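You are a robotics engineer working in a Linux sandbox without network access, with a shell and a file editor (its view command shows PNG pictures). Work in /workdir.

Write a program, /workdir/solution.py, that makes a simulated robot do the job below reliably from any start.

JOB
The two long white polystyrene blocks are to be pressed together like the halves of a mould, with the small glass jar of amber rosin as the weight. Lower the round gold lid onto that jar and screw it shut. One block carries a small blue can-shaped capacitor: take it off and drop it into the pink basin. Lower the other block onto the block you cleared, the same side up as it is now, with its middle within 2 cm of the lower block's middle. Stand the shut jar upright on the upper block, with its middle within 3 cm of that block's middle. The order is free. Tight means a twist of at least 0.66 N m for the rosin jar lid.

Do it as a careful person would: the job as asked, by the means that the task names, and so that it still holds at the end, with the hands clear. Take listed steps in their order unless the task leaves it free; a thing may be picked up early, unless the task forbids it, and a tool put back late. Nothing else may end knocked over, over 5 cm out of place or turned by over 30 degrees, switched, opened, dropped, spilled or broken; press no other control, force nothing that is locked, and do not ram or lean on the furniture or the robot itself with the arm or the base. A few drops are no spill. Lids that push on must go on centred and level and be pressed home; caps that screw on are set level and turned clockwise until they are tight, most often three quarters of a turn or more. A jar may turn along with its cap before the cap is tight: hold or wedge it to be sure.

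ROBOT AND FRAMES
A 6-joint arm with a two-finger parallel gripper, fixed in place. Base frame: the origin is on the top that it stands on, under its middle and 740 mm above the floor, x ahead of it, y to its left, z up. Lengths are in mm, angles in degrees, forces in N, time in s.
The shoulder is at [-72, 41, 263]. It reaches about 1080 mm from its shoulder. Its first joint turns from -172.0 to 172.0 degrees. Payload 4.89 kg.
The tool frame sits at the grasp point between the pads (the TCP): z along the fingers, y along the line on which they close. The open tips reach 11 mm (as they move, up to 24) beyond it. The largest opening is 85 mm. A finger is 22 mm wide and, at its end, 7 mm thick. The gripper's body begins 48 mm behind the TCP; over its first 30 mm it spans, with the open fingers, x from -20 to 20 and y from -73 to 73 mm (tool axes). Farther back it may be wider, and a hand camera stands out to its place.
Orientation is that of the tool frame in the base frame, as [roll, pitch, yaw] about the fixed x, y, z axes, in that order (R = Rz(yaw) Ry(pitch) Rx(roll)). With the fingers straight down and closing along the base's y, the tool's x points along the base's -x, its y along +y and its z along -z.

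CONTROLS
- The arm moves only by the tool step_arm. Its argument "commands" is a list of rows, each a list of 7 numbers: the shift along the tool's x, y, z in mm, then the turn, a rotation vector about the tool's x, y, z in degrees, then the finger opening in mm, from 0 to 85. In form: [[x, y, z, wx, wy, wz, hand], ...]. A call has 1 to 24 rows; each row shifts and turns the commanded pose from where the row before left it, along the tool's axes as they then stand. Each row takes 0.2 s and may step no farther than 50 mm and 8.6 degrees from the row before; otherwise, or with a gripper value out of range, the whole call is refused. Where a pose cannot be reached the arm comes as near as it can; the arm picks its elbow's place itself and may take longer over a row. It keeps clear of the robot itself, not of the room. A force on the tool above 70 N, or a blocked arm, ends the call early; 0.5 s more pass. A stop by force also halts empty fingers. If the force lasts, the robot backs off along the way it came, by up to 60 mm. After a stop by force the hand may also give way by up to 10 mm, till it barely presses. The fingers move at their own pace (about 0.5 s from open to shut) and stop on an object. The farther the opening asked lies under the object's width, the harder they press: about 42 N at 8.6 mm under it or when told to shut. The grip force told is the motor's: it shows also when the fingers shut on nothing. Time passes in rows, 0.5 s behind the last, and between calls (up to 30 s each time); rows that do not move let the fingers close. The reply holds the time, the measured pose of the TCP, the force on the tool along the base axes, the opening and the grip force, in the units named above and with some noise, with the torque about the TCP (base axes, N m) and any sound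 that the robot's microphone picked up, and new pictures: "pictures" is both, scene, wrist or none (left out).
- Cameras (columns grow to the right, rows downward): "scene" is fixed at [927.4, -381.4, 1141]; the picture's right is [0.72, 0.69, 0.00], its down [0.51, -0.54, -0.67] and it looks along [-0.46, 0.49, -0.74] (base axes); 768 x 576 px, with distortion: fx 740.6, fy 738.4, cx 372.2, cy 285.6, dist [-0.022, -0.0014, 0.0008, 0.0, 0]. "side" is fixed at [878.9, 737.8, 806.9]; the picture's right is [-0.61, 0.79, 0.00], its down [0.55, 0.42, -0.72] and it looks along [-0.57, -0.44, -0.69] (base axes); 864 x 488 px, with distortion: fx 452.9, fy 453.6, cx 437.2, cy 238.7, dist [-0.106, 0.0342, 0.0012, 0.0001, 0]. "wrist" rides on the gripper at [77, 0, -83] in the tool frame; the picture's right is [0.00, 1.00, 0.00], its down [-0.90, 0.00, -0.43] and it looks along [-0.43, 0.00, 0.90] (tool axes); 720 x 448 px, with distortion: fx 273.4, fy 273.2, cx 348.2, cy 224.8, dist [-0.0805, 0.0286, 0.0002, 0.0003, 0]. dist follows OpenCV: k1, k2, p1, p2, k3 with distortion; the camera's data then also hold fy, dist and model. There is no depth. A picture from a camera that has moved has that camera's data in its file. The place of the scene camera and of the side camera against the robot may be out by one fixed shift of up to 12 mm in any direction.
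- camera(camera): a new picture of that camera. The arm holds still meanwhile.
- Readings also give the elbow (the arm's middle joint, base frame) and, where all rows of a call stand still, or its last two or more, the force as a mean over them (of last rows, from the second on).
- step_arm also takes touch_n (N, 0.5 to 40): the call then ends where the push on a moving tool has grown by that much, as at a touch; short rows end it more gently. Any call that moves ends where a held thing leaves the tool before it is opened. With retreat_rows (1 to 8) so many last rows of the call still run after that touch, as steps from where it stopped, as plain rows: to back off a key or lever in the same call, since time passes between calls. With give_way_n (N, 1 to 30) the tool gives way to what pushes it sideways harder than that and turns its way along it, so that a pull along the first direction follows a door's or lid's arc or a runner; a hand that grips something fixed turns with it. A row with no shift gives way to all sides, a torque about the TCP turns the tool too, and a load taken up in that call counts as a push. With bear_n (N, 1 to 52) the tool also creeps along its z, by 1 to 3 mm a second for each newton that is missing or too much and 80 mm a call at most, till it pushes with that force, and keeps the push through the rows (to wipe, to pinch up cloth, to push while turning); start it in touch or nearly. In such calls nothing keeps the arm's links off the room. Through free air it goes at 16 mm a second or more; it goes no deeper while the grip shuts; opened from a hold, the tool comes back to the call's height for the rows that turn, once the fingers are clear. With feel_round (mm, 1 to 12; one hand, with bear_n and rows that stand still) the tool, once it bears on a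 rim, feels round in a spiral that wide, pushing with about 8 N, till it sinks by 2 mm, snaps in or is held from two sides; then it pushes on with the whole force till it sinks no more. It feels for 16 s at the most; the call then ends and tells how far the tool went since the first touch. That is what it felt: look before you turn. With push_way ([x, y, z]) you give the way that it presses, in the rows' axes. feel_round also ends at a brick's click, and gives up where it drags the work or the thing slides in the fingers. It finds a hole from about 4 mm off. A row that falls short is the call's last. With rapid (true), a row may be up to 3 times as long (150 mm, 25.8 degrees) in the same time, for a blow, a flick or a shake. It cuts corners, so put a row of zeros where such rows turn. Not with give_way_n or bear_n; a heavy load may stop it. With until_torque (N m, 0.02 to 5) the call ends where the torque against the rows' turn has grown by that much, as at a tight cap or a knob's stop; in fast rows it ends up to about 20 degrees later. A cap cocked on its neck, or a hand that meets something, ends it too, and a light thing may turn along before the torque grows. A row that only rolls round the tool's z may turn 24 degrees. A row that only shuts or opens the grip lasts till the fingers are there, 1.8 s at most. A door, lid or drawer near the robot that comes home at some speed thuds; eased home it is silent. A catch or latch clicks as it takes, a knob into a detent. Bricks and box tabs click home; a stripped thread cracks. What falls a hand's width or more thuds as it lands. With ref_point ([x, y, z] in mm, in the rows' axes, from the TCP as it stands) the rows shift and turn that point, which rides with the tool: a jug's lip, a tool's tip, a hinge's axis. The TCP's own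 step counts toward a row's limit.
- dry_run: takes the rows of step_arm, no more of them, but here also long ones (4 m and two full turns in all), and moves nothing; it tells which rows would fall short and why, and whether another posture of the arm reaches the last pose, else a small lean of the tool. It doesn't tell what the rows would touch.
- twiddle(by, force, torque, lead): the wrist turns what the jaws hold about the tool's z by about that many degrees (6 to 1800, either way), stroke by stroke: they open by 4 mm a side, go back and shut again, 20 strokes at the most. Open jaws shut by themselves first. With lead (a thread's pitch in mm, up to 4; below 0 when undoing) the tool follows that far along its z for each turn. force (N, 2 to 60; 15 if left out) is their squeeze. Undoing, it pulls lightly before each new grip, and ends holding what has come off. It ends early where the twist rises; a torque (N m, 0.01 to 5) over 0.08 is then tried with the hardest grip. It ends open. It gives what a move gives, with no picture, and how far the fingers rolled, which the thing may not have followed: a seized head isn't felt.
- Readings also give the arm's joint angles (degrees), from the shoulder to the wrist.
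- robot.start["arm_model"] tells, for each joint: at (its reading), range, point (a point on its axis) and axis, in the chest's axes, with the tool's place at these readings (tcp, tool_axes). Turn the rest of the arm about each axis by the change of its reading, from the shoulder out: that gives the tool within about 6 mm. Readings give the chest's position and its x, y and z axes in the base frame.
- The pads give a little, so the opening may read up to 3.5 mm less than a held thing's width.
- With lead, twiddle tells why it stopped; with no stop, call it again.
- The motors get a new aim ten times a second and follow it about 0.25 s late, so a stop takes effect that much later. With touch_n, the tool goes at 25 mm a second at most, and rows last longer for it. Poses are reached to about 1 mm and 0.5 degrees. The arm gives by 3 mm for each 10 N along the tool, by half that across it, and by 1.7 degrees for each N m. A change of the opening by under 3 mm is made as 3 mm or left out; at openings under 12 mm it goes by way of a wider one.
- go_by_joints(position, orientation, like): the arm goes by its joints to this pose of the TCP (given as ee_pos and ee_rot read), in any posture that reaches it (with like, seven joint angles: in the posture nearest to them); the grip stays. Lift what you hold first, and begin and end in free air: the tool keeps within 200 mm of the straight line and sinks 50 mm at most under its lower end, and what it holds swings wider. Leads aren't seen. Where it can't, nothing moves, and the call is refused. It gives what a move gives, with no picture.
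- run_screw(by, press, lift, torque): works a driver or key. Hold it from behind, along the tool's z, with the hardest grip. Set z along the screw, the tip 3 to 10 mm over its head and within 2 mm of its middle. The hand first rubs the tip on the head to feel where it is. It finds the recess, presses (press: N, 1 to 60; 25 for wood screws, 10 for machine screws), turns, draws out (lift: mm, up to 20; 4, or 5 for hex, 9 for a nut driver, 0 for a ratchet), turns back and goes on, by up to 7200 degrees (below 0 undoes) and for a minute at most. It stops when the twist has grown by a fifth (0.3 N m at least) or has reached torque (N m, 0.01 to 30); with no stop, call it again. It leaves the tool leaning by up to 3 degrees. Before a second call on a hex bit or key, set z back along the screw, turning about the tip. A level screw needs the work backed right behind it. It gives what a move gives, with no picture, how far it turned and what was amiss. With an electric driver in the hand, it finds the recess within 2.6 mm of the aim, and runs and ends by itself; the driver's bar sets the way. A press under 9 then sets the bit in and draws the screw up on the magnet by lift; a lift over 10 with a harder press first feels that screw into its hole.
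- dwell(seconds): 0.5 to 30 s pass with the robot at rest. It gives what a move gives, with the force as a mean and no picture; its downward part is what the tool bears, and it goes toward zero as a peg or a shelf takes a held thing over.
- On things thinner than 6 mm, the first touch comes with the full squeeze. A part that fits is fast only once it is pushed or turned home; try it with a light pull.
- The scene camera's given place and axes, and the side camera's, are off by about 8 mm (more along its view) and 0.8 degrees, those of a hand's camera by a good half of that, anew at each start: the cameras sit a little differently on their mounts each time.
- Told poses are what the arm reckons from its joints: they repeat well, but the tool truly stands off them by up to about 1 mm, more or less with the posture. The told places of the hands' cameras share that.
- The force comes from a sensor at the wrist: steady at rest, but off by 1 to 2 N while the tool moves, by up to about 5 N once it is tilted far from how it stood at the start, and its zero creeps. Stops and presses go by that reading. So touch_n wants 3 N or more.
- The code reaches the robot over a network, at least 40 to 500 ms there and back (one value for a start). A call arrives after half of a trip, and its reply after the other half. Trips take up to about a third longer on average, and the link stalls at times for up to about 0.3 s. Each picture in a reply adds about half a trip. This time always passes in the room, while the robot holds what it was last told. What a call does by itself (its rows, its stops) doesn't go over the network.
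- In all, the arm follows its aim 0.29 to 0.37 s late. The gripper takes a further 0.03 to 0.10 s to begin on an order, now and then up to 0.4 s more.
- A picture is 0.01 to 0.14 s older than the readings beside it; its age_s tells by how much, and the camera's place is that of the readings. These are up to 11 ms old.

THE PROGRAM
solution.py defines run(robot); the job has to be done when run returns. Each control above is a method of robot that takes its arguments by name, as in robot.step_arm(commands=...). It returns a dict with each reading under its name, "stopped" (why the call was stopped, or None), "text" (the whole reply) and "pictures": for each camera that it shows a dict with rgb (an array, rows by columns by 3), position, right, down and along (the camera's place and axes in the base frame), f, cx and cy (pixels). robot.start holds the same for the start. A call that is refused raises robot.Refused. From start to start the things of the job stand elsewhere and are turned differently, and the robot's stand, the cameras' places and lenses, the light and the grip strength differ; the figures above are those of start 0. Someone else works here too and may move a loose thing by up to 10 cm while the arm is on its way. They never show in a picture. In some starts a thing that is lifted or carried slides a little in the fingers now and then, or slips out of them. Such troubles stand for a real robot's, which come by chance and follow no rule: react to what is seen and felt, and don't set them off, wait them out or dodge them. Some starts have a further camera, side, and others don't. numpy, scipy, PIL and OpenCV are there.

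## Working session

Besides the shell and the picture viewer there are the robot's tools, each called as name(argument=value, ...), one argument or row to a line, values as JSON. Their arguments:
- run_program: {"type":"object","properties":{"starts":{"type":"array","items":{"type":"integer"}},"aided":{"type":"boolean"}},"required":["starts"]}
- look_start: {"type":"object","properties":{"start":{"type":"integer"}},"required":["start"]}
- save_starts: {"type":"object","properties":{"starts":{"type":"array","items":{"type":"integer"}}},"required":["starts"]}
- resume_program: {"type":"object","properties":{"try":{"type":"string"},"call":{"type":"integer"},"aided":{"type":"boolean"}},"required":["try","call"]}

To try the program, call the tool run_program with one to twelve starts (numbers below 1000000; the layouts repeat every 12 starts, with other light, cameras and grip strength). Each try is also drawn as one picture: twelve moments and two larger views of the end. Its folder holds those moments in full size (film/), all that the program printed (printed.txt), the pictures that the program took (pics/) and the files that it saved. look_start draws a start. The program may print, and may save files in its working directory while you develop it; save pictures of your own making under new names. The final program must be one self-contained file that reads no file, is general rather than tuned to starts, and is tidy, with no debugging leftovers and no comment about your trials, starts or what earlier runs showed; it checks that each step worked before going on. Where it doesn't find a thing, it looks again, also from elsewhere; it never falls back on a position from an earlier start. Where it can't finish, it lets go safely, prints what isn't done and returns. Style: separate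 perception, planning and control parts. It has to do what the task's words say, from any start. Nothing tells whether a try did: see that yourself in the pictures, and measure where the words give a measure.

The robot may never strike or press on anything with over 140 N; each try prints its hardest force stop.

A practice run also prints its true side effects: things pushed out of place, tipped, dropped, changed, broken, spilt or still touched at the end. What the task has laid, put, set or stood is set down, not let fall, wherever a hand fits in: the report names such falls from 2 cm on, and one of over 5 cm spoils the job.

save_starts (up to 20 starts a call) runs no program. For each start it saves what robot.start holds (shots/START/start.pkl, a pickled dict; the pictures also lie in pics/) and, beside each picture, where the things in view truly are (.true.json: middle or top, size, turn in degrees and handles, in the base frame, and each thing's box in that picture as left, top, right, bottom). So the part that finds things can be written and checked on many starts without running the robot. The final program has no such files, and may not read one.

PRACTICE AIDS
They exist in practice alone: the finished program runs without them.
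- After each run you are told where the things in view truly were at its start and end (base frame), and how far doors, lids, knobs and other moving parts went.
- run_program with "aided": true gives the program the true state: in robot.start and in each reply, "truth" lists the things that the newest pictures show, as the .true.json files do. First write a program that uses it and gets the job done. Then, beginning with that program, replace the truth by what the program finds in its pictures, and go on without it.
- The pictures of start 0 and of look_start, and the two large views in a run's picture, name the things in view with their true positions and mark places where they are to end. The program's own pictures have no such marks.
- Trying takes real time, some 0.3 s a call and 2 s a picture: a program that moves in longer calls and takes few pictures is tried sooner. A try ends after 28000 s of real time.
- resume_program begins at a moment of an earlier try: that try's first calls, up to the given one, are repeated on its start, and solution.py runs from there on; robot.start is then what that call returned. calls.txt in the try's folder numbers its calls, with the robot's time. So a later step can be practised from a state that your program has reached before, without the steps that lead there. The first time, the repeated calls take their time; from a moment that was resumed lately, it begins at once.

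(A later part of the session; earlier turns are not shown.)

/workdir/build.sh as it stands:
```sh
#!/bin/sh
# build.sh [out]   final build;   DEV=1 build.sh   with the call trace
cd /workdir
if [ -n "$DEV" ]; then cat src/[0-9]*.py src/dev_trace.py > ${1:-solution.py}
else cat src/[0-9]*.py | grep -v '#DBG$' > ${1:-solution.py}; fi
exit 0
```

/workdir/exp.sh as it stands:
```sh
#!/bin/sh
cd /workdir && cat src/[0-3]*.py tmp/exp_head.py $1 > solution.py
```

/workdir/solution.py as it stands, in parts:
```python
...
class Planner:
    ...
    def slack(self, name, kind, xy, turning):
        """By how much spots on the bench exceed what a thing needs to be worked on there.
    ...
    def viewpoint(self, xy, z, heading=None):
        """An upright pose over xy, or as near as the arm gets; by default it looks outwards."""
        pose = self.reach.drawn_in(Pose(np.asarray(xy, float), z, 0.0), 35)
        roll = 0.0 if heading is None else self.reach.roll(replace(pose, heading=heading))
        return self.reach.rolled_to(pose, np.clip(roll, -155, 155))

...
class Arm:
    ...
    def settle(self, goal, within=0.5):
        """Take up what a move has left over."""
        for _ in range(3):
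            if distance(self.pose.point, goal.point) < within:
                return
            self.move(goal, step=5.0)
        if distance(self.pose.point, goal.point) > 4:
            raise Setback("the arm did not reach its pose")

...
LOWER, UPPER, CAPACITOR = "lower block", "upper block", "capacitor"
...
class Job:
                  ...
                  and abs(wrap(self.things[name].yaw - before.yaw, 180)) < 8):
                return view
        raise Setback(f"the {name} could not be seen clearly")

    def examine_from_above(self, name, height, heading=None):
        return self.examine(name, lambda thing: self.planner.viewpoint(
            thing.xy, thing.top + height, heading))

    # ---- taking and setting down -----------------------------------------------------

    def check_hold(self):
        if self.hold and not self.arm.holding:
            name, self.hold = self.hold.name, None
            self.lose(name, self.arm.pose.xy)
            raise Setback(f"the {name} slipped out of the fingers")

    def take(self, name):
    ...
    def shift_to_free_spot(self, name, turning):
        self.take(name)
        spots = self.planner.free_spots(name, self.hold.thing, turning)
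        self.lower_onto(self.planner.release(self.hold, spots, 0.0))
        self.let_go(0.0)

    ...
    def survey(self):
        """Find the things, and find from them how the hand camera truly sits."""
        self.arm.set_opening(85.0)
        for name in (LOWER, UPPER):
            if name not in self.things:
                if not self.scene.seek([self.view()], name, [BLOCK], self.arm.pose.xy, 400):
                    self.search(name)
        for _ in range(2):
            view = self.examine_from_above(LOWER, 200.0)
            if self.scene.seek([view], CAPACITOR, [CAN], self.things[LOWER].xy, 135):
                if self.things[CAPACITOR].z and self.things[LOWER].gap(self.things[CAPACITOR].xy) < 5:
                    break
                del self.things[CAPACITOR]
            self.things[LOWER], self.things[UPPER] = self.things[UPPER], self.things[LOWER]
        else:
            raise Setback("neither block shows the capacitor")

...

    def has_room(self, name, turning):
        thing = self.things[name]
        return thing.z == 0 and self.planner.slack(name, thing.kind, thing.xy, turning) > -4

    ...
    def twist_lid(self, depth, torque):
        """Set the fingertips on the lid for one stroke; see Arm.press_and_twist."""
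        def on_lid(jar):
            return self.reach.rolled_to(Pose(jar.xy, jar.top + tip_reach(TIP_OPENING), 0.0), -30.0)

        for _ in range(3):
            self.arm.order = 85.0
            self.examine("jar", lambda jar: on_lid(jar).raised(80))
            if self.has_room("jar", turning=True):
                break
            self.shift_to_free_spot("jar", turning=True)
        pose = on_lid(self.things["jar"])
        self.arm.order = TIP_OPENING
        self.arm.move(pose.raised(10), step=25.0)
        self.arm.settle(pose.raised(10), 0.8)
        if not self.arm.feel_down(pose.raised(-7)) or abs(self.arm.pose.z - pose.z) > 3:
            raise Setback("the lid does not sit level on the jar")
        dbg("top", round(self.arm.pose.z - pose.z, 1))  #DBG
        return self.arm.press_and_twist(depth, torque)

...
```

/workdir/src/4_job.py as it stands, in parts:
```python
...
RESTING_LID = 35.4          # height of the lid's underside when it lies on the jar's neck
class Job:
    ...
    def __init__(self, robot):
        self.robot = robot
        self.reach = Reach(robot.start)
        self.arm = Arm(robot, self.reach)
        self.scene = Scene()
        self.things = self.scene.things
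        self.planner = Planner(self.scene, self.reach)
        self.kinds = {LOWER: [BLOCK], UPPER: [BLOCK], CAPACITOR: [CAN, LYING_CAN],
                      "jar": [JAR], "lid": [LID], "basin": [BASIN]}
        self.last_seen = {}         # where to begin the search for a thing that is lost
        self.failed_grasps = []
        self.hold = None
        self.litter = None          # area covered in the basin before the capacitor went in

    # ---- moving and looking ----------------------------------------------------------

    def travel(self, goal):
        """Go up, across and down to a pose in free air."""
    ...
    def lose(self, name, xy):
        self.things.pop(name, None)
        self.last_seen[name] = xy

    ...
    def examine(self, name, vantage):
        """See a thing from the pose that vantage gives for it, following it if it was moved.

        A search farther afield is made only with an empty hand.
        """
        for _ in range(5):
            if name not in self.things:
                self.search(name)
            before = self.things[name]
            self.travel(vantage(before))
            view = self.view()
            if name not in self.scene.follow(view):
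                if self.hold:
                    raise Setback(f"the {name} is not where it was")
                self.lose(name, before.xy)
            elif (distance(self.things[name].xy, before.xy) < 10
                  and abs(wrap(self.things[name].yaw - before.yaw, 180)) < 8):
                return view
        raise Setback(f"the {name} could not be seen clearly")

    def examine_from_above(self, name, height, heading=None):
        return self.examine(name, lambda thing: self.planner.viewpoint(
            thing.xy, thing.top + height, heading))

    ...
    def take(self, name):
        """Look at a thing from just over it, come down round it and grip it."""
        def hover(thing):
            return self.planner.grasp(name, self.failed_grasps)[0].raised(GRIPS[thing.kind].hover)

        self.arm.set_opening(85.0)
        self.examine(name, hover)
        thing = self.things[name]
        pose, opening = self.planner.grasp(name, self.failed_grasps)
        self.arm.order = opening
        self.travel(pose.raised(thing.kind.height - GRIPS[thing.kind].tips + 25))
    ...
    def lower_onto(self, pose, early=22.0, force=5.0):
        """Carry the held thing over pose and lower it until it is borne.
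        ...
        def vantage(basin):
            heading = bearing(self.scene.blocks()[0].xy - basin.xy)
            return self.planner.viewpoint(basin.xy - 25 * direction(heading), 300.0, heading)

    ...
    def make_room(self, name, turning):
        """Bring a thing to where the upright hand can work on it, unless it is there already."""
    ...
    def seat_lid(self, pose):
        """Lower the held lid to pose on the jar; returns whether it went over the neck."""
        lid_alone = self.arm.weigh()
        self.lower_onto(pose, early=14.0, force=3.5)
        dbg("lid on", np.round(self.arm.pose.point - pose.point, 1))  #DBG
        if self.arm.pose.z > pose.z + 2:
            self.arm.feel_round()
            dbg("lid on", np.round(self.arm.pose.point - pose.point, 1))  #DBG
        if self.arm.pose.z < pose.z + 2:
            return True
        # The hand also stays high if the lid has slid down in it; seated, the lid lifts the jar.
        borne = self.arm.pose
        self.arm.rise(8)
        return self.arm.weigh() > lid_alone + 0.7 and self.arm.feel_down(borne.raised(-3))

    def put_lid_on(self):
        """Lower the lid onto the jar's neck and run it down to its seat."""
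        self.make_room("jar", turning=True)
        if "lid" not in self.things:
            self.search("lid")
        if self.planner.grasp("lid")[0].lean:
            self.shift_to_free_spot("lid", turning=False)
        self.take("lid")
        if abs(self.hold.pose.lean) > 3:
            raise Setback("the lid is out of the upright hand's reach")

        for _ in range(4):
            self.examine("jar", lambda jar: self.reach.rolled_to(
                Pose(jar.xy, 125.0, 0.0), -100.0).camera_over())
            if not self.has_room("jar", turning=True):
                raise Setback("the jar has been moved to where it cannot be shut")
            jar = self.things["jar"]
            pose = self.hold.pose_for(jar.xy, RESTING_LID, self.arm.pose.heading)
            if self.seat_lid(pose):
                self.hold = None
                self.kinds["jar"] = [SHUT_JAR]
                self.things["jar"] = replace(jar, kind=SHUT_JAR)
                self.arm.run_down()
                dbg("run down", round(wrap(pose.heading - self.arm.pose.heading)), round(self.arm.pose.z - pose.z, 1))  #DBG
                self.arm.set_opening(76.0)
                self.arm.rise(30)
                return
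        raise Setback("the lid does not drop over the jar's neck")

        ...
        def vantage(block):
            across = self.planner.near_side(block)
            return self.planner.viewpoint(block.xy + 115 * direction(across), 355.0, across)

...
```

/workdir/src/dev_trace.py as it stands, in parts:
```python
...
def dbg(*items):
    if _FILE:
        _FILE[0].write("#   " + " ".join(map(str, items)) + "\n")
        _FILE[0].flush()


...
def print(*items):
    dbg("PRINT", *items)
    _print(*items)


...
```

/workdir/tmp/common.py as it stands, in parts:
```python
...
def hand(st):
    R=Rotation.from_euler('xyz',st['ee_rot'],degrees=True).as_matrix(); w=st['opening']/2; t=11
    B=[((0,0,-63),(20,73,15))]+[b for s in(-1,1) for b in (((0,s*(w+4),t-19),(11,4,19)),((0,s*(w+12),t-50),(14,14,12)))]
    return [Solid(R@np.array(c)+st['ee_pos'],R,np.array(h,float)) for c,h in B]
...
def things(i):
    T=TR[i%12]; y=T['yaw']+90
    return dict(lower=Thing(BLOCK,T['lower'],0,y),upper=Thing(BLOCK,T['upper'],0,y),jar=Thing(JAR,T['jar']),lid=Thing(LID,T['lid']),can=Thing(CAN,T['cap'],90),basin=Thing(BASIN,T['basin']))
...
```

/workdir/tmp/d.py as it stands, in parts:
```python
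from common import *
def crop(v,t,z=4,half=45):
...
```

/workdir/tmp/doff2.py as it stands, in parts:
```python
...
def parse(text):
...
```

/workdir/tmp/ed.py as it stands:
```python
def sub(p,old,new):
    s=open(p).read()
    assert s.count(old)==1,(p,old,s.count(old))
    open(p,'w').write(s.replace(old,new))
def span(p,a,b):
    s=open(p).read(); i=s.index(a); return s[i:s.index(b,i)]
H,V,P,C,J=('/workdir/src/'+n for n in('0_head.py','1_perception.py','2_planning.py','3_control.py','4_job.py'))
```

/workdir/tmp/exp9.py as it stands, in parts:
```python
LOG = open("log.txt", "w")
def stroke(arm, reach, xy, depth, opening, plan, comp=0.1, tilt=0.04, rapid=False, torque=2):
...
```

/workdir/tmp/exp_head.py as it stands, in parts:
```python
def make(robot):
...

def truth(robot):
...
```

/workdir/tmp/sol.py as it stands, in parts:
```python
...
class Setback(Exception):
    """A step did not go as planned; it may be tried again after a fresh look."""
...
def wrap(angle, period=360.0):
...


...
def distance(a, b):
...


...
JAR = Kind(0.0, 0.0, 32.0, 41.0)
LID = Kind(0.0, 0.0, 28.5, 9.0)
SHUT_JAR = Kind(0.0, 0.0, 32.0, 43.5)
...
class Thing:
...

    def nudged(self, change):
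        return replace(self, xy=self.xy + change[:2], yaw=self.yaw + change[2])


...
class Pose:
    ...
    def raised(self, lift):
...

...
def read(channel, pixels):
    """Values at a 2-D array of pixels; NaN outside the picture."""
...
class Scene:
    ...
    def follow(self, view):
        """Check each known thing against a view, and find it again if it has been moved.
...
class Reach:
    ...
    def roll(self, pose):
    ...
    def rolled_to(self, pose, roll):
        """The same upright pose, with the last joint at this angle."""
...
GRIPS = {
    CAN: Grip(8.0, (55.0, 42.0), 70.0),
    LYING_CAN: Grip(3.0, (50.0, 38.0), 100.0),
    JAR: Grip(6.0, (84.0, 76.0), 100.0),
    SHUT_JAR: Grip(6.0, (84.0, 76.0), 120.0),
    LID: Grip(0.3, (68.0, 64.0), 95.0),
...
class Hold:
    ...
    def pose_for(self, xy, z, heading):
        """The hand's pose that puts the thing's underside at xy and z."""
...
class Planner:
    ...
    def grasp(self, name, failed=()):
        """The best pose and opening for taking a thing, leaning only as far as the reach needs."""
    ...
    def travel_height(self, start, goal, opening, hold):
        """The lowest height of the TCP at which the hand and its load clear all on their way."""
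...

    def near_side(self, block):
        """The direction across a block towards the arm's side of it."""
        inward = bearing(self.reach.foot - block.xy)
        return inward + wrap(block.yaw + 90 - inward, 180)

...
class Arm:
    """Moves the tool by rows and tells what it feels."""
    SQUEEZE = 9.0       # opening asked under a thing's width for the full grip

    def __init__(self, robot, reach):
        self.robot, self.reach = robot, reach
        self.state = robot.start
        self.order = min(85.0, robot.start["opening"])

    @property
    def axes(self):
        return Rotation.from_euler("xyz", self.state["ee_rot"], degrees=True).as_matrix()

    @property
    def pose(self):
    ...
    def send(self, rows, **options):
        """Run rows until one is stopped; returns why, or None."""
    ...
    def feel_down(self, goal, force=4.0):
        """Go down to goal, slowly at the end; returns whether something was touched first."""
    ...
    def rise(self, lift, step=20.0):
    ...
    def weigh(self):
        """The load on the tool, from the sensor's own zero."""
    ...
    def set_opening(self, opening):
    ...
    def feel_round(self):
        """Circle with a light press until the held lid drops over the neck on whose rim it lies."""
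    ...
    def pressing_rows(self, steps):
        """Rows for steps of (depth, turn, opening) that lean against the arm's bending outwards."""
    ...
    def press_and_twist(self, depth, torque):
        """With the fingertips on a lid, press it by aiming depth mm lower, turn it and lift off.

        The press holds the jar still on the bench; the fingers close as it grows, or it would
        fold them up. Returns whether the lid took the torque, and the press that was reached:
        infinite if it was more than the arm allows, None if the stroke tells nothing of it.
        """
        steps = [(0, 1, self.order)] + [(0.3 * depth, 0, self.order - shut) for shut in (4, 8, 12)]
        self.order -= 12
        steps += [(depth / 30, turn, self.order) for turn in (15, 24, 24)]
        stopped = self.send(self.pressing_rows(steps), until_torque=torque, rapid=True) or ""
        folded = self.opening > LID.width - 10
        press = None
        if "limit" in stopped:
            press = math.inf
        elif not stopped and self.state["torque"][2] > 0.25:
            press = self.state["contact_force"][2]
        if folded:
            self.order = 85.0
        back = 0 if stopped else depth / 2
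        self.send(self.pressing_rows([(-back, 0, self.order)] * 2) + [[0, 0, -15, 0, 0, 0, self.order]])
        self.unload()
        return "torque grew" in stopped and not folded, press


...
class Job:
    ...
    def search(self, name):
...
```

```bash
cd /workdir && cat tmp/exp_head.py && python tmp/tr.py 036_start136 68 73 | cut -c1-150 && python - <<'E'
s=open('tmp/exp9.py').read()
s=s[:s.index('PLAN = ')]+'''
def plan(os, shares=(.3, .3, .3, .034, .033, .033), turns=(0, 0, 0, 15, 24, 24)):
    return os[0], [(0, 1, os[0])] + list(zip(shares, turns, os[1:]))
PLANS = dict(now=plan((47, 43, 39, 35, 35, 35, 35)), cont=plan((47, 43, 39, 35, 32, 29, 26)),
             narrow=plan((42, 38, 34, 30, 30, 30, 30)), late=plan((47, 47, 42, 37, 32, 32, 32)),
             deep=plan((47, 42, 36, 30, 27, 27, 27)))
def run(robot):
    reach, arm = make(robot)
    jar, lid = truth(robot)
    for rep in range(5):
        for name, (opening, steps) in PLANS.items():
            out, F = stroke(arm, reach, np.array(lid["centre"][:2]), 32.0, opening, steps, 0.1, 0.04, True, 2)
            j2, l2 = truth(robot)
            print(name, out, "| lid", round(wrap(lid["yaw"] - l2["yaw"])), "rel", round(wrap(l2["yaw"] - j2["yaw"])), "moved", np.array(j2["centre"][:2]) - jar["centre"][:2], file=LOG, flush=True)
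            jar, lid = j2, l2
'''
open('tmp/exp10.py','w').write(s)
E
./exp.sh tmp/exp10.py
```

```text
def make(robot):
    reach = Reach.__new__(Reach)
    reach.foot, reach.shoulder_height = np.array([60.0, 0.0]), 262.9
    return reach, Arm(robot, reach)

def truth(robot):
    r = robot.camera(camera="scene")
    t = r["truth"]; t = t["things"] if isinstance(t, dict) else t
    jar = [x for x in t if x["name"] == "rosin jar"]
    lid = [x for x in t if x["name"].startswith("rosin jar") and x["name"] != "rosin jar"]
    if not jar or not lid:
        r = robot.camera(camera="wrist")
        t = r["truth"]; t = t["things"] if isinstance(t, dict) else t
        jar = jar or [x for x in t if x["name"] == "rosin jar"]
        lid = lid or [x for x in t if x["name"].startswith("rosin jar") and x["name"] != "rosin jar"]
    return jar[0], lid[0]

def dbg(*a): print(*a)
68 run_down t=119.4 n=21 {bear_n: 17,until_torque: 0.13} p=[469.7,533.9,53.2] r=[179.8,0.5,-126.8] F=[-0.4,0.6,1.5] Tz=0.0 o=56.8/28.1 STOP13 torque g
#   run down 87 -2.4
69 set_opening>rest t=120.9 n=3  p=[469.8,533.9,53.2] r=[179.8,0.5,-126.5] F=[-0.6,0.1,0.8] Tz=0.01 o=75.6/0.0
70 rise>move t=122.1 n=2  p=[469.4,533.8,82.4] r=[179.8,0.5,-126.5] F=[0.1,0.1,0.4] Tz=-0.02 o=75.6/0.0
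71 examine>travel>move t=123.7 n=4  p=[468.3,532.2,145.5] r=[-179.8,0.2,-108.8] F=[-0.2,0.0,0.3] Tz=-0.03 o=85.2/0.0
72 twist_lid>examine>view wrist J [469, 533, 21] y-54 t0; J [469, 533, 39] y-107 t0
73 twist_lid>move t=125.3 n=3  p=[468.9,532.9,75.2] r=[-180.0,-0.3,-108.8] F=[0.3,0.0,0.6] Tz=0.01 o=47.2/0.1
```

resume_program(
  try="036_start136",
  call=71,
  aided=true,
)

```text
start 136: the program ran to its end; ended at 368 s after 156 calls; force stops 0; side effects: none; picture: runs/037_start136/film.png
truly, at the start (base frame, mm): rosin jar middle [469.0, 532.0, 21.0], turned -53.0 degrees; dead capacitor middle [368.0, 368.0, 108.0], turned -135.0 degrees; scrap basin middle [392.0, -24.0, 52.0], turned -135.0 degrees; polystyrene packing block middle [276.0, 286.0, 45.0], turned -135.0 degrees; polystyrene packing block middle [368.0, 368.0, 45.0], turned -135.0 degrees; black wire offcut middle [491.0, -11.0, 63.0]; sound jack plug middle [605.0, -96.0, 40.0], turned -147.0 degrees; touch screen usb plug middle [636.0, -65.0, 34.0], turned -147.0 degrees; keyboard receiver plug middle [624.0, -86.0, 36.0], turned -147.0 degrees; screen plug middle [663.0, -48.0, 30.0], turned -147.0 degrees; hub usb plug middle [618.0, -77.0, 28.0], turned -147.0 degrees; screen power plug middle [597.0, -104.0, 28.0], turned -147.0 degrees; touch screen cable middle [559.0, 23.0, 11.0]; flat box of solder wire middle [632.0, -62.0, 9.0], turned -154.0 degrees; screen cable middle [550.0, 38.0, 7.0]; processor fan middle [751.0, -105.0, 50.0], turned to -0.0 degrees (shut 0.0, open 360.0)
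truly, at the end (base frame, mm): rosin jar middle [464.0, 620.0, 21.0], turned 39.0 degrees; dead capacitor middle [360.0, -42.0, 22.0], turned 107.0 degrees; scrap basin middle [392.0, -24.0, 52.0], turned -135.0 degrees; polystyrene packing block middle [276.0, 286.0, 45.0], turned -135.0 degrees; polystyrene packing block middle [368.0, 368.0, 45.0], turned -135.0 degrees; rosin jar lid middle [464.0, 620.0, 39.0], turned -32.0 degrees; memory stick middle [483.0, 250.0, 35.0], turned -135.0 degrees; usb hub middle [463.0, 230.0, 9.0], turned -135.0 degrees; reversing camera lead middle [747.0, 347.0, 4.0]; up arrow key middle [788.0, 369.0, 14.0], slid to -0.0 (shut 0.0, open 1.0); enter key middle [798.0, 381.0, 14.0], slid to -0.0 (shut 0.0, open 1.0); slash key middle [789.0, 359.0, 14.0], slid to -0.0 (shut 0.0, open 1.0); forward arrow key middle [799.0, 371.0, 14.0], slid to -0.0 (shut 0.0, open 1.0); close bracket key middle [791.0, 350.0, 14.0], slid to -0.0 (shut 0.0, open 1.0); quote key middle [800.0, 362.0, 14.0], slid to -0.0 (shut 0.0, open 1.0); back arrow key middle [810.0, 373.0, 14.0], slid to -0.0 (shut 0.0, open 1.0)
truly, parts that move: processor fan turns from 0 (shut) to 360 (open) degrees: -0 at the start, -0 to -0 on the way, -0 at the end; equals key slides from 0 (shut) to 1 (open) mm: -0 at the start, -0 to -0 on the way, -0 at the end; close bracket key slides from 0 (shut) to 1 (open) mm: -0 at the start, -0 to -0 on the way, -0 at the end; slash key slides from 0 (shut) to 1 (open) mm: -0 at the start, -0 to -0 on the way, -0 at the end; up arrow key slides from 0 (shut) to 1 (open) mm: -0 at the start, -0 to -0 on the way, -0 at the end; enter key slides from 0 (shut) to 1 (open) mm: -0 at the start, -0 to -0 on the way, -0 at the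 end; forward arrow key slides from 0 (shut) to 1 (open) mm: -0 at the start, -0 to -0 on the way, -0 at the end; quote key slides from 0 (shut) to 1 (open) mm: -0 at the start, -0 to -0 on the way, -0 at the end
```

```bash
cd /workdir && sort -s -k1,1 $(ls -dt runs/* | head -1)/log.txt
```

```text
cont d=32.0 F=67.7 T=0.40 o=28.8/21.2  | lid 52 rel -70 moved [0. 3.]
cont d=32.0 F=67.0 T=0.64 o=28.0/13.8  | lid 55 rel -71 moved [1. 0.]
cont d=32.0 F=66.5 T=0.33 o=27.6/16.1  | lid 53 rel -70 moved [ 2. -1.]
cont d=32.0 F=66.0 T=0.42 o=28.4/19.8  | lid 53 rel -71 moved [ 0. -2.]
cont d=32.0 F=65.7 T=0.07 o=24.4/22.9  | lid 48 rel -70 moved [-1.  2.]
deep d=32.0 F=67.0 T=0.57 o=29.6/17.2  | lid 59 rel -71 moved [-2.  7.]
deep d=32.0 F=67.9 T=0.31 o=27.6/16.0  | lid 57 rel -71 moved [0. 6.]
deep d=32.0 F=66.2 T=0.28 o=28.0/17.4  | lid 57 rel -70 moved [2. 1.]
deep d=32.0 F=62.4 T=0.14 o=35.2/16.6  | lid 55 rel -70 moved [-1.  4.]
deep d=32.0 F=12.0 T=0.00 o=81.2/5.5  | lid 54 rel -71 moved [-2.  9.]
late d=32.0 F=68.2 T=0.38 o=36.0/16.4  | lid 61 rel -70 moved [0. 1.]
late d=32.0 F=66.6 T=0.65 o=33.6/17.0  | lid 57 rel -70 moved [0. 4.]
late d=32.0 F=64.8 T=0.65 o=33.2/16.3  | lid 57 rel -70 moved [0. 3.]
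late d=32.0 F=65.7 T=0.65 o=35.2/17.4  | lid 58 rel -71 moved [0. 2.]
late d=32.0 F=64.2 T=0.40 o=36.0/14.9  | lid 61 rel -70 moved [1. 1.]
narrow d=32.0 F=11.6 T=-0.01 o=80.0/5.8  | lid 52 rel -70 moved [0. 8.]
narrow d=32.0 F=60.3 T=0.21 o=39.6/20.5  | lid 52 rel -70 moved [ 0. -1.]
narrow d=32.0 F=10.7 T=0.01 o=80.8/4.6  | lid 49 rel -70 moved [-1.  5.]
narrow d=32.0 F=57.5 T=0.29 o=40.0/21.4  | lid 49 rel -70 moved [0. 0.]
narrow d=32.0 F=63.2 T=0.18 o=31.6/14.1  | lid 55 rel -70 moved [0. 0.]
now d=32.0 F=12.0 T=0.00 o=82.4/5.8  | lid 47 rel -70 moved [-1.  3.]
now d=32.0 F=68.1 T=0.76 o=36.0/15.1  | lid 61 rel -70 moved [1. 4.]
now d=32.0 F=11.0 T=0.01 o=84.8/5.3  | lid 52 rel -70 moved [-2. 11.]
now d=32.0 F=12.1 T=0.01 o=84.0/6.6  | lid 56 rel -70 moved [-2. 13.]
now d=32.0 F=12.3 T=0.02 o=82.8/6.9  | lid 55 rel -71 moved [0. 4.]
```

```bash
cd /workdir && python - <<'E'
s=open('tmp/exp10.py').read()
s=s[:s.index('PLANS = ')]+'''
PLANS = dict(now=plan((47, 43, 39, 35, 35, 35, 35)), late=plan((47, 47, 42, 37, 32, 32, 32)),
             late2=plan((47, 47, 43, 39, 35, 32, 32)), late3=plan((49, 49, 45, 41, 37, 33, 29)),
             late4=plan((47, 47, 47, 41, 35, 35, 35)), wide=plan((50, 50, 45, 40, 35, 35, 35)))
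def run(robot):
    reach, arm = make(robot)
    jar, lid = truth(robot)
    depth = 0.96 * 67.5 * (0.09 + 0.0006 * distance(jar["centre"][:2], reach.foot))
    for rep in range(5):
        for name, (opening, steps) in PLANS.items():
            out, F = stroke(arm, reach, np.array(lid["centre"][:2]), depth, opening, steps, 0.1, 0.04, True, 0.72)
            if F is None: depth -= 0.7 * ("force" in out)
            elif F > 60: depth *= (1 + (67.3 / F - 1) * 0.3)
            j2, l2 = truth(robot)
            print(name, out, "| lid", round(wrap(lid["yaw"] - l2["yaw"])), "rel", round(wrap(l2["yaw"] - j2["yaw"])), "moved", np.array(j2["centre"][:2]) - jar["centre"][:2], file=LOG, flush=True)
            jar, lid = j2, l2
'''
open('tmp/exp11.py','w').write(s)
E
./exp.sh tmp/exp11.py
cat > tmp/st.py <<'E'
import sys,glob,re,collections
for d in sorted(sum((glob.glob(f'/workdir/runs/{r}_*/log.txt') for r in sys.argv[1:]),[])):
    R=collections.defaultdict(list); rel=[]
    for l in open(d):
        n=l.split()[0]; F=float(re.search(r'F=([-\d.]+)',l)[1]); T=float(re.search(r'T=([-\d.]+)',l)[1]); o=float(re.search(r' o=([-\d.]+)',l)[1])
        R[n].append('fold' if o>50 else 'OK' if 'torque' in l else 'X' if 'force' in l else 'left' if 'held' in l else f'{F:.0f}/{T:.2f}'); rel.append(re.search(r'rel (\S+)',l)[1])
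    print(d.split('/')[-2],'rel',rel[0],rel[-1])
    for n,v in R.items(): print(f'  {n:7s}',' '.join(v))
E
for s in 141 133 125; do grep -n "tighten" runs/036_start$s/trace.txt | head -1 | cut -c1-80; done
```

```text
64: 58 cpu 0.0 tighten>twist_lid>examine>travel>move: t=119.1 n=4  p=[812.8, 60.
100: 94 cpu 0.0 tighten>twist_lid>examine>travel>move: t=185.7 n=3  p=[77.1, 805
66: 60 cpu 0.0 tighten>twist_lid>examine>travel>move: t=121.0 n=5  p=[784.6, 93.
```

resume_program(
  try="036_start136",
  call=71,
  aided=true,
)

```text
start 136: the program ran to its end; ended at 424 s after 188 calls; force stops 0; side effects: none; picture: runs/038_start136/film.png
truly, at the start (base frame, mm): rosin jar middle [469.0, 532.0, 21.0], turned -53.0 degrees; dead capacitor middle [368.0, 368.0, 108.0], turned -135.0 degrees; scrap basin middle [392.0, -24.0, 52.0], turned -135.0 degrees; polystyrene packing block middle [276.0, 286.0, 45.0], turned -135.0 degrees; polystyrene packing block middle [368.0, 368.0, 45.0], turned -135.0 degrees; black wire offcut middle [491.0, -11.0, 63.0]; sound jack plug middle [605.0, -96.0, 40.0], turned -147.0 degrees; touch screen usb plug middle [636.0, -65.0, 34.0], turned -147.0 degrees; keyboard receiver plug middle [624.0, -86.0, 36.0], turned -147.0 degrees; screen plug middle [663.0, -48.0, 30.0], turned -147.0 degrees; hub usb plug middle [618.0, -77.0, 28.0], turned -147.0 degrees; screen power plug middle [597.0, -104.0, 28.0], turned -147.0 degrees; touch screen cable middle [559.0, 23.0, 11.0]; flat box of solder wire middle [632.0, -62.0, 9.0], turned -154.0 degrees; screen cable middle [550.0, 38.0, 7.0]; processor fan middle [751.0, -105.0, 50.0], turned to -0.0 degrees (shut 0.0, open 360.0)
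truly, at the end (base frame, mm): rosin jar middle [493.0, 610.0, 21.0], turned 96.0 degrees; dead capacitor middle [360.0, -42.0, 22.0], turned 107.0 degrees; scrap basin middle [392.0, -24.0, 52.0], turned -135.0 degrees; polystyrene packing block middle [276.0, 286.0, 45.0], turned -135.0 degrees; polystyrene packing block middle [368.0, 368.0, 45.0], turned -135.0 degrees; rosin jar lid middle [493.0, 610.0, 39.0], turned 26.0 degrees; memory stick middle [483.0, 250.0, 35.0], turned -135.0 degrees; reversing camera lead middle [747.0, 347.0, 4.0]; up arrow key middle [788.0, 369.0, 14.0], slid to -0.0 (shut 0.0, open 1.0); enter key middle [798.0, 381.0, 14.0], slid to -0.0 (shut 0.0, open 1.0); usb hub middle [463.0, 230.0, 9.0], turned -135.0 degrees; forward arrow key middle [799.0, 371.0, 14.0], slid to -0.0 (shut 0.0, open 1.0); slash key middle [789.0, 359.0, 14.0], slid to -0.0 (shut 0.0, open 1.0); quote key middle [800.0, 362.0, 14.0], slid to -0.0 (shut 0.0, open 1.0); back arrow key middle [810.0, 373.0, 14.0], slid to -0.0 (shut 0.0, open 1.0); close bracket key middle [791.0, 350.0, 14.0], slid to -0.0 (shut 0.0, open 1.0)
truly, parts that move: processor fan turns from 0 (shut) to 360 (open) degrees: -0 at the start, -0 to -0 on the way, -0 at the end; up arrow key slides from 0 (shut) to 1 (open) mm: -0 at the start, -0 to -0 on the way, -0 at the end; enter key slides from 0 (shut) to 1 (open) mm: -0 at the start, -0 to -0 on the way, -0 at the end; slash key slides from 0 (shut) to 1 (open) mm: -0 at the start, -0 to -0 on the way, -0 at the end; forward arrow key slides from 0 (shut) to 1 (open) mm: -0 at the start, -0 to -0 on the way, -0 at the end; close bracket key slides from 0 (shut) to 1 (open) mm: -0 at the start, -0 to -0 on the way, -0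 at the end; quote key slides from 0 (shut) to 1 (open) mm: -0 at the start, -0 to -0 on the way, -0 at the end; back arrow key slides from 0 (shut) to 1 (open) mm: -0 at the start, -0 to -0 on the way, -0 at the end
```

resume_program(
  try="036_start141",
  call=58,
  aided=true,
)

```text
start 141: the program crashed; ended at 445 s after 184 calls; force stops 1, the hardest at 70 N; side effects: rosin jar/cap on the floor; rosin jar broken; picture: runs/039_start141/film.png
truly, at the start (base frame, mm): rosin jar middle [813.0, 58.0, 21.0], turned 81.0 degrees; dead capacitor middle [570.0, 0.0, 108.0], turned 180.0 degrees; scrap basin middle [310.0, -295.0, 52.0], turned 180.0 degrees; polystyrene packing block middle [424.0, 7.0, 45.0], turned -180.0 degrees; polystyrene packing block middle [570.0, 0.0, 45.0], turned -180.0 degrees
truly, at the end (base frame, mm): rosin jar middle [-6420.0, -7000.0, -60735.0], turned 30.0 degrees; dead capacitor middle [275.0, -285.0, 22.0], turned 62.0 degrees; scrap basin middle [310.0, -295.0, 52.0], turned 180.0 degrees; polystyrene packing block middle [424.0, 7.0, 45.0], turned -180.0 degrees; polystyrene packing block middle [570.0, 0.0, 45.0], turned 180.0 degrees; enter key middle [884.0, -295.0, 14.0], slid to -0.0 (shut 0.0, open 1.0); reversing camera lead middle [824.0, -283.0, 4.0]; del key middle [901.0, -307.0, 14.0], slid to -0.0 (shut 0.0, open 1.0); back arrow key middle [886.0, -309.0, 14.0], slid to -0.0 (shut 0.0, open 1.0); dot key middle [896.0, -315.0, 14.0], slid to -0.0 (shut 0.0, open 1.0); comma key middle [905.0, -321.0, 14.0], slid to -0.0 (shut 0.0, open 1.0); space key middle [924.0, -322.0, 14.0], slid to -0.0 (shut 0.0, open 1.0); letter l key middle [890.0, -323.0, 14.0], slid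 to -0.0 (shut 0.0, open 1.0); letter m key middle [914.0, -327.0, 14.0], slid to -0.0 (shut 0.0, open 1.0); long black lead middle [895.0, -328.0, 7.0]; letter k key middle [900.0, -329.0, 14.0], slid to -0.0 (shut 0.0, open 1.0)
truly, parts that move: enter key slides from 0 (shut) to 1 (open) mm: -0 at the start, -0 to -0 on the way, -0 at the end; lamp switch slides from 0 (shut) to 12 (open) mm: 12 at the start, 12 to 12 on the way, 12 at the end; del key slides from 0 (shut) to 1 (open) mm: -0 at the start, -0 to -0 on the way, -0 at the end; space key slides from 0 (shut) to 1 (open) mm: -0 at the start, -0 to -0 on the way, -0 at the end; mute key slides from 0 (shut) to 1 (open) mm: -0 at the start, -0 to -0 on the way, -0 at the end; copy key slides from 0 (shut) to 1 (open) mm: -0 at the start, -0 to -0 on the way, -0 at the end; fn key slides from 0 (shut) to 1 (open) mm: -0 at the start, -0 to -0 on the way, -0 at the end; alt key slides from 0 (shut) to 1 (open) mm: -0 at the start, -0 to -0 on the way, -0 at the end
Traceback (most recent call last):
  File "solution.py", line 1074, in run
    j2, l2 = truth(robot)
             ~~~~~^^^^^^^
  File "solution.py", line 1025, in truth
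    return jar[0], lid[0]
                   ~~~^^^
IndexError: list index out of range
```

resume_program(
  try="036_start133",
  call=94,
  aided=true,
)

```text
start 133: the program ran to its end; ended at 510 s after 197 calls; force stops 3, the hardest at 72 N; side effects: none; picture: runs/040_start133/film.png
truly, at the start (base frame, mm): rosin jar middle [197.0, 737.0, 21.0], turned 1.0 degrees; dead capacitor middle [0.0, 670.0, 108.0], turned -90.0 degrees; scrap basin middle [295.0, 410.0, 52.0], turned -90.0 degrees; polystyrene packing block middle [0.0, 410.0, 45.0], turned -90.0 degrees; polystyrene packing block middle [0.0, 670.0, 45.0], turned -90.0 degrees; black wire offcut middle [355.0, 489.0, 63.0]; old heat sink middle [259.0, 425.0, 13.0], turned -105.0 degrees; scrap circuit board middle [317.0, 432.0, 9.0], turned -65.0 degrees; hub cable middle [316.0, 536.0, 7.0]; screen cable middle [362.0, 566.0, 7.0]; touch screen cable middle [379.0, 562.0, 11.0]; sound jack plug middle [496.0, 510.0, 40.0], turned -102.0 degrees; memory stick middle [165.0, 668.0, 35.0], turned -90.0 degrees; screen power plug middle [496.0, 498.0, 28.0], turned -102.0 degrees; keyboard receiver plug middle [502.0, 530.0, 36.0], turned -102.0 degrees; usb hub middle [165.0, 640.0, 9.0], turned -90.0 degrees
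truly, at the end (base frame, mm): rosin jar middle [42.0, 883.0, 21.0], turned 133.0 degrees; dead capacitor middle [283.0, 378.0, 22.0], turned 138.0 degrees; scrap basin middle [295.0, 410.0, 52.0], turned -90.0 degrees; polystyrene packing block middle [0.0, 410.0, 45.0], turned -90.0 degrees; polystyrene packing block middle [0.0, 670.0, 45.0], turned -90.0 degrees; rosin jar lid middle [42.0, 883.0, 39.0], turned 44.0 degrees; memory stick middle [165.0, 668.0, 35.0], turned -90.0 degrees; reversing camera lead middle [284.0, 923.0, 4.0]; slash key middle [304.0, 962.0, 14.0], slid to -0.0 (shut 0.0, open 1.0); usb hub middle [165.0, 640.0, 9.0], turned -90.0 degrees; quote key middle [311.0, 972.0, 14.0], slid to -0.0 (shut 0.0, open 1.0); open bracket key middle [318.0, 966.0, 14.0], slid to -0.0 (shut 0.0, open 1.0); semicolon key middle [317.0, 981.0, 14.0], slid to -0.0 (shut 0.0, open 1.0); letter p key middle [325.0, 976.0, 14.0], slid to -0.0 (shut 0.0, open 1.0); spare video lead middle [330.0, 968.0, 7.0]; zero key middle [333.0, 970.0, 14.0], slid to -0.0 (shut 0.0, open 1.0)
truly, parts that move: up arrow key slides from 0 (shut) to 1 (open) mm: -0 at the start, -0 to -0 on the way, -0 at the end; slash key slides from 0 (shut) to 1 (open) mm: -0 at the start, -0 to -0 on the way, -0 at the end; close bracket key slides from 0 (shut) to 1 (open) mm: -0 at the start, -0 to -0 on the way, -0 at the end; enter key slides from 0 (shut) to 1 (open) mm: -0 at the start, -0 to -0 on the way, -0 at the end; equals key slides from 0 (shut) to 1 (open) mm: -0 at the start, -0 to -0 on the way, -0 at the end; lamp switch slides from 0 (shut) to 12 (open) mm: 12 at the start, 12 to 12 on the way, 12 at the end; forward arrow key slides from 0 (shut) to 1 (open)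 mm: -0 at the start, -0 to -0 on the way, -0 at the end; quote key slides from 0 (shut) to 1 (open) mm: -0 at the start, -0 to -0 on the way, -0 at the end
```

```bash
cd /workdir && python tmp/st.py 038 039 040
```

```text
038_start136 rel -69 -70
  now     OK 60/0.36 fold OK fold
  late    OK OK 67/0.38 67/0.63 OK
  late2   68/0.62 66/0.65 66/0.32 66/0.34 OK
  late3   69/0.58 67/0.58 69/0.63 68/0.49 67/0.27
  late4   67/0.63 67/0.71 65/0.33 65/0.37 64/0.64
  wide    65/0.65 66/0.35 OK 64/0.35 65/0.64
039_start141 rel 137 135
  now     67/0.71 fold left 64/0.24 64/0.25
  late    OK 66/0.66 OK OK 69/0.13
  late2   OK OK OK OK fold
  late3   OK 66/0.45 68/0.16 OK
  late4   65/0.66 65/0.66 64/0.63 66/0.67
  wide    OK 66/0.33 OK OK
040_start133 rel -88 -89
  now     OK 65/0.27 64/0.14 fold 64/0.28
  late    68/0.61 OK 67/0.58 67/0.66 66/0.62
  late2   67/0.61 OK 66/0.60 OK OK
  late3   OK X X X 67/0.36
  late4   64/0.59 65/0.61 67/0.75 64/0.62 OK
  wide    68/0.60 OK 66/0.61 63/0.29 OK
```

```bash
cd /workdir && tail -8 runs/039*/log.txt | cut -c1-150; python - <<'E'
import glob,re,numpy as np,collections
D=collections.defaultdict(list)
for f in glob.glob('runs/03[789]*/log.txt')+glob.glob('runs/040*/log.txt'):
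    tot=np.zeros(2)
    for l in open(f):
        m=np.array(re.search(r'moved \[(.*)\]',l)[1].split(),float); tot+=m
        D[l.split()[0]].append(round(np.hypot(*m)))
    print(f,tot)
for k,v in D.items(): print(k,v)
E
```

```text
late d=37.9 F=9.6 T=-0.03 o=30.9/4.0 row 7: the torque gre | lid 59 rel 136 moved [5. 3.]
late2 d=37.9 F=10.7 T=-0.05 o=23.1/3.5 row 7: the torque gre | lid 56 rel 136 moved [5. 1.]
late3 d=37.9 F=10.4 T=-0.03 o=25.5/3.8 row 7: the torque gre | lid 51 rel 136 moved [4. 1.]
late4 d=37.9 F=66.1 T=0.67 o=36.7/17.2  | lid 61 rel 136 moved [2. 1.]
wide d=38.1 F=8.1 T=-0.01 o=33.7/3.5 row 7: the torque gre | lid 61 rel 136 moved [ 2. -2.]
now d=38.1 F=64.1 T=0.25 o=37.1/18.4  | lid 54 rel 136 moved [3. 4.]
late d=38.7 F=69.0 T=0.13 o=28.9/23.4  | lid 57 rel 135 moved [ 1. -1.]
late2 d=38.4 F=37.2 T=0.01 o=62.6/18.8  | lid 57 rel 135 moved [2. 1.]
runs/039_start141/log.txt [94. 41.]
runs/038_start136/log.txt [24. 77.]
runs/037_start136/log.txt [-5. 87.]
runs/040_start133/log.txt [-35.  78.]
now [0, 11, 1, 6, 5, 4, 4, 0, 3, 3, 3, 4, 11, 13, 4, 3, 0, 4, 1, 0]
late [7, 4, 5, 6, 1, 4, 5, 3, 3, 7, 1, 4, 3, 2, 1, 1, 4, 3, 2, 6]
late2 [4, 9, 4, 5, 2, 2, 1, 1, 4, 4, 4, 3, 2, 4, 7]
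late3 [5, 4, 2, 4, 1, 3, 2, 2, 3, 7, 3, 3, 6, 3]
late4 [4, 4, 5, 2, 1, 2, 3, 2, 3, 3, 4, 3, 2, 7]
wide [4, 4, 4, 3, 4, 2, 6, 3, 3, 4, 4, 3, 1, 4]
cont [3, 1, 2, 2, 2]
narrow [8, 1, 5, 0, 0]
deep [7, 6, 2, 4, 9]
```

```bash
cd /workdir
cd tmp && python - <<'E'
from ed import *
sub(C,span(C,"        steps = [(0, 1, self.order)]","        stopped = self.send(self.pressing_rows(steps)"),
'''        steps = [(share * depth, turn, self.order - shut) for share, turn, shut in self.STROKE]
        self.order = steps[-1][2]
''')
sub(C,'''    SQUEEZE = 9.0       # opening asked under a thing's width for the full grip
''','''    SQUEEZE = 9.0       # opening asked under a thing's width for the full grip
    # Row by row: share of the depth, turn, and how far the fingers have closed.
    STROKE = ((0, 1, 0), (0.3, 0, 0), (0.3, 0, 5), (0.3, 0, 10), (0.034, 15, 15), (0.033, 24, 15),
              (0.033, 24, 15))
''')
sub(P,'''    def near_side(self, block):''','''    def hover(self, thing, grasp):
        """Where to take the last look before a grasp.

        With the wrist rolled far round, the shiny lid shows reflections that hide its rim.
        """
        pose = grasp.raised(GRIPS[thing.kind].hover)
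        if thing.kind in (LID, SHUT_JAR) and not pose.lean:
            pose = self.reach.rolled_to(pose, np.clip(self.reach.roll(pose), -60, 60))
            pose = replace(pose, z=max(pose.z, self.travel_height(pose, pose, 85.0, None)))
        return pose

    def near_side(self, block):''')
sub(J,'''        def hover(thing):
            return self.planner.grasp(name, self.failed_grasps)[0].raised(GRIPS[thing.kind].hover)

        self.arm.set_opening(85.0)
        self.examine(name, hover)
        thing = self.things[name]
        pose, opening = self.planner.grasp(name, self.failed_grasps)
''','''        def grasp():
            return self.planner.grasp(name, self.failed_grasps)

        self.arm.set_opening(85.0)
        self.examine(name, lambda thing: self.planner.hover(thing, grasp()[0]))
        thing = self.things[name]
        pose, opening = grasp()
''')
sub(J,span(J,'''        A search farther afield is made''','''    def examine_from_above'''),'''        A search farther afield is made only with an empty hand. If that finds the thing just
        where it was missed, it is only the vantage that shows it badly.
        """
        missed = None
        for _ in range(5):
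            if name not in self.things:
                self.search(name)
            before = self.things[name]
            self.travel(vantage(before))
            view = self.view()
            if name in self.scene.follow(view):
                if before.close_to(self.things[name]):
                    return view
            elif missed and missed.close_to(before):
                return view
            elif self.hold:
                raise Setback(f"the {name} is not where it was")
            else:
                missed = before
                self.lose(name, before.xy)
        raise Setback(f"the {name} could not be seen clearly")

''')
sub(H,'''    def nudged(self, change):''','''    def close_to(self, other):
        return (self.kind is other.kind and self.z == other.z and distance(self.xy, other.xy) < 10
                and abs(wrap(self.yaw - other.yaw, 180)) < 8)

    def nudged(self, change):''')
sub(J,span(J,'''        lid_alone = self.arm.weigh()''','''    def put_lid_on'''),'''        lid_alone = self.arm.weigh()
        self.kinds["jar"] = [JAR, SHUT_JAR]
        self.lower_onto(pose, early=14.0, force=3.5)
        touch = self.arm.pose.z
        dbg("lid on", np.round(self.arm.pose.point - pose.point, 1))  #DBG
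        if touch > pose.z + 2:
            self.arm.feel_round()
            dbg("lid on", np.round(self.arm.pose.point - pose.point, 1))  #DBG
        if self.arm.pose.z < max(pose.z + 2, touch - 4):
            return True
        # The hand also stays high if the lid has slid down in it; seated, the lid lifts the jar.
        borne = self.arm.pose
        self.arm.rise(12)
        return self.arm.weigh() > lid_alone + 0.6 and self.arm.feel_down(borne.raised(-4))

''')
sub(J,'''        self.make_room("jar", turning=True)
        if "lid" not in self.things:
''','''        self.make_room("jar", turning=True)
        if self.things["jar"].kind is SHUT_JAR:
            self.note_lid_on()
            return
        if "lid" not in self.things:
''')
sub(J,'''                self.hold = None
                self.kinds["jar"] = [SHUT_JAR]
                self.things["jar"] = replace(jar, kind=SHUT_JAR)
''','''                self.note_lid_on()
''')
sub(J,'''    def put_lid_on(self):''','''    def note_lid_on(self):
        self.hold = None
        self.things.pop("lid", None)
        self.kinds["jar"] = [SHUT_JAR]
        self.things["jar"] = replace(self.things["jar"], kind=SHUT_JAR)

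    def put_lid_on(self):''')
sub(J,'''            jar = self.things["jar"]
            pose = self.hold.pose_for(jar.xy, RESTING_LID''','''            pose = self.hold.pose_for(self.things["jar"].xy, RESTING_LID''')
E
cd .. && sed -n '/def seat_lid/,/def twist_lid/p' src/4_job.py
```

```text
    def seat_lid(self, pose):
        """Lower the held lid to pose on the jar; returns whether it went over the neck."""
        lid_alone = self.arm.weigh()
        self.kinds["jar"] = [JAR, SHUT_JAR]
        self.lower_onto(pose, early=14.0, force=3.5)
        touch = self.arm.pose.z
        dbg("lid on", np.round(self.arm.pose.point - pose.point, 1))  #DBG
        if touch > pose.z + 2:
            self.arm.feel_round()
            dbg("lid on", np.round(self.arm.pose.point - pose.point, 1))  #DBG
        if self.arm.pose.z < max(pose.z + 2, touch - 4):
            return True
        # The hand also stays high if the lid has slid down in it; seated, the lid lifts the jar.
        borne = self.arm.pose
        self.arm.rise(12)
        return self.arm.weigh() > lid_alone + 0.6 and self.arm.feel_down(borne.raised(-4))

    def note_lid_on(self):
        self.hold = None
        self.things.pop("lid", None)
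        self.kinds["jar"] = [SHUT_JAR]
        self.things["jar"] = replace(self.things["jar"], kind=SHUT_JAR)

    def put_lid_on(self):
        """Lower the lid onto the jar's neck and run it down to its seat."""
        self.make_room("jar", turning=True)
        if self.things["jar"].kind is SHUT_JAR:
            self.note_lid_on()
            return
        if "lid" not in self.things:
            self.search("lid")
        if self.planner.grasp("lid")[0].lean:
            self.shift_to_free_spot("lid", turning=False)
        self.take("lid")
        if abs(self.hold.pose.lean) > 3:
            raise Setback("the lid is out of the upright hand's reach")

        for _ in range(4):
            self.examine("jar", lambda jar: self.reach.rolled_to(
                Pose(jar.xy, 125.0, 0.0), -100.0).camera_over())
            if not self.has_room("jar", turning=True):
                raise Setback("the jar has been moved to where it cannot be shut")
            pose = self.hold.pose_for(self.things["jar"].xy, RESTING_LID, self.arm.pose.heading)
            if self.seat_lid(pose):
                self.note_lid_on()
                self.arm.run_down()
                dbg("run down", round(wrap(pose.heading - self.arm.pose.heading)), round(self.arm.pose.z - pose.z, 1))  #DBG
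                self.arm.set_opening(76.0)
                self.arm.rise(30)
                return
        raise Setback("the lid does not drop over the jar's neck")

    def twist_lid(self, depth, torque):
```

```bash
cd /workdir/tmp && python - <<'E'
from ed import *
sub(J,'''        lid_alone = self.arm.weigh()
        self.kinds''','''        self.travel(pose.raised(22))
        lid_alone = self.arm.weigh()
        self.kinds''')
sub(J,span(J,'    def has_room(','    def seat_lid'),'''    def jar_has_room(self):
        jar = self.things["jar"]
        return jar.z == 0 and self.planner.slack("jar", jar.kind, jar.xy, turning=True) > -4

    def make_room_for_jar(self, vantage):
        """See the jar, and bring it to where the upright hand can turn on it, if need be."""
        for _ in range(3):
            self.arm.order = 85.0
            self.examine("jar", vantage)
            if self.jar_has_room():
                return
            self.shift_to_free_spot("jar", turning=True)
        raise Setback("the jar has no room round it")

''')
sub(J,'''self.make_room("jar", turning=True)''','''self.make_room_for_jar(lambda jar: self.planner.viewpoint(jar.xy, jar.top + 170))''')
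sub(J,'''if not self.has_room("jar", turning=True):''','''if not self.jar_has_room():''')
sub(J,span(J,'''        for _ in range(3):
            self.arm.order = 85.0
            self.examine("jar", lambda jar: on_lid''','''        pose = on_lid('''),'''        self.make_room_for_jar(lambda jar: on_lid(jar).raised(80))
''')
sub(J,span(J,'    def examine_from_above','    # ---- taking'),'')
sub(J,'''view = self.examine_from_above(LOWER, 200.0)''','''view = self.examine(LOWER, lambda block: self.planner.viewpoint(block.xy, block.top + 200))''')
E
cd .. && DEV=1 ./build.sh && python -c "import ast;ast.parse(open('solution.py').read())"
```

```text
(no output)
```

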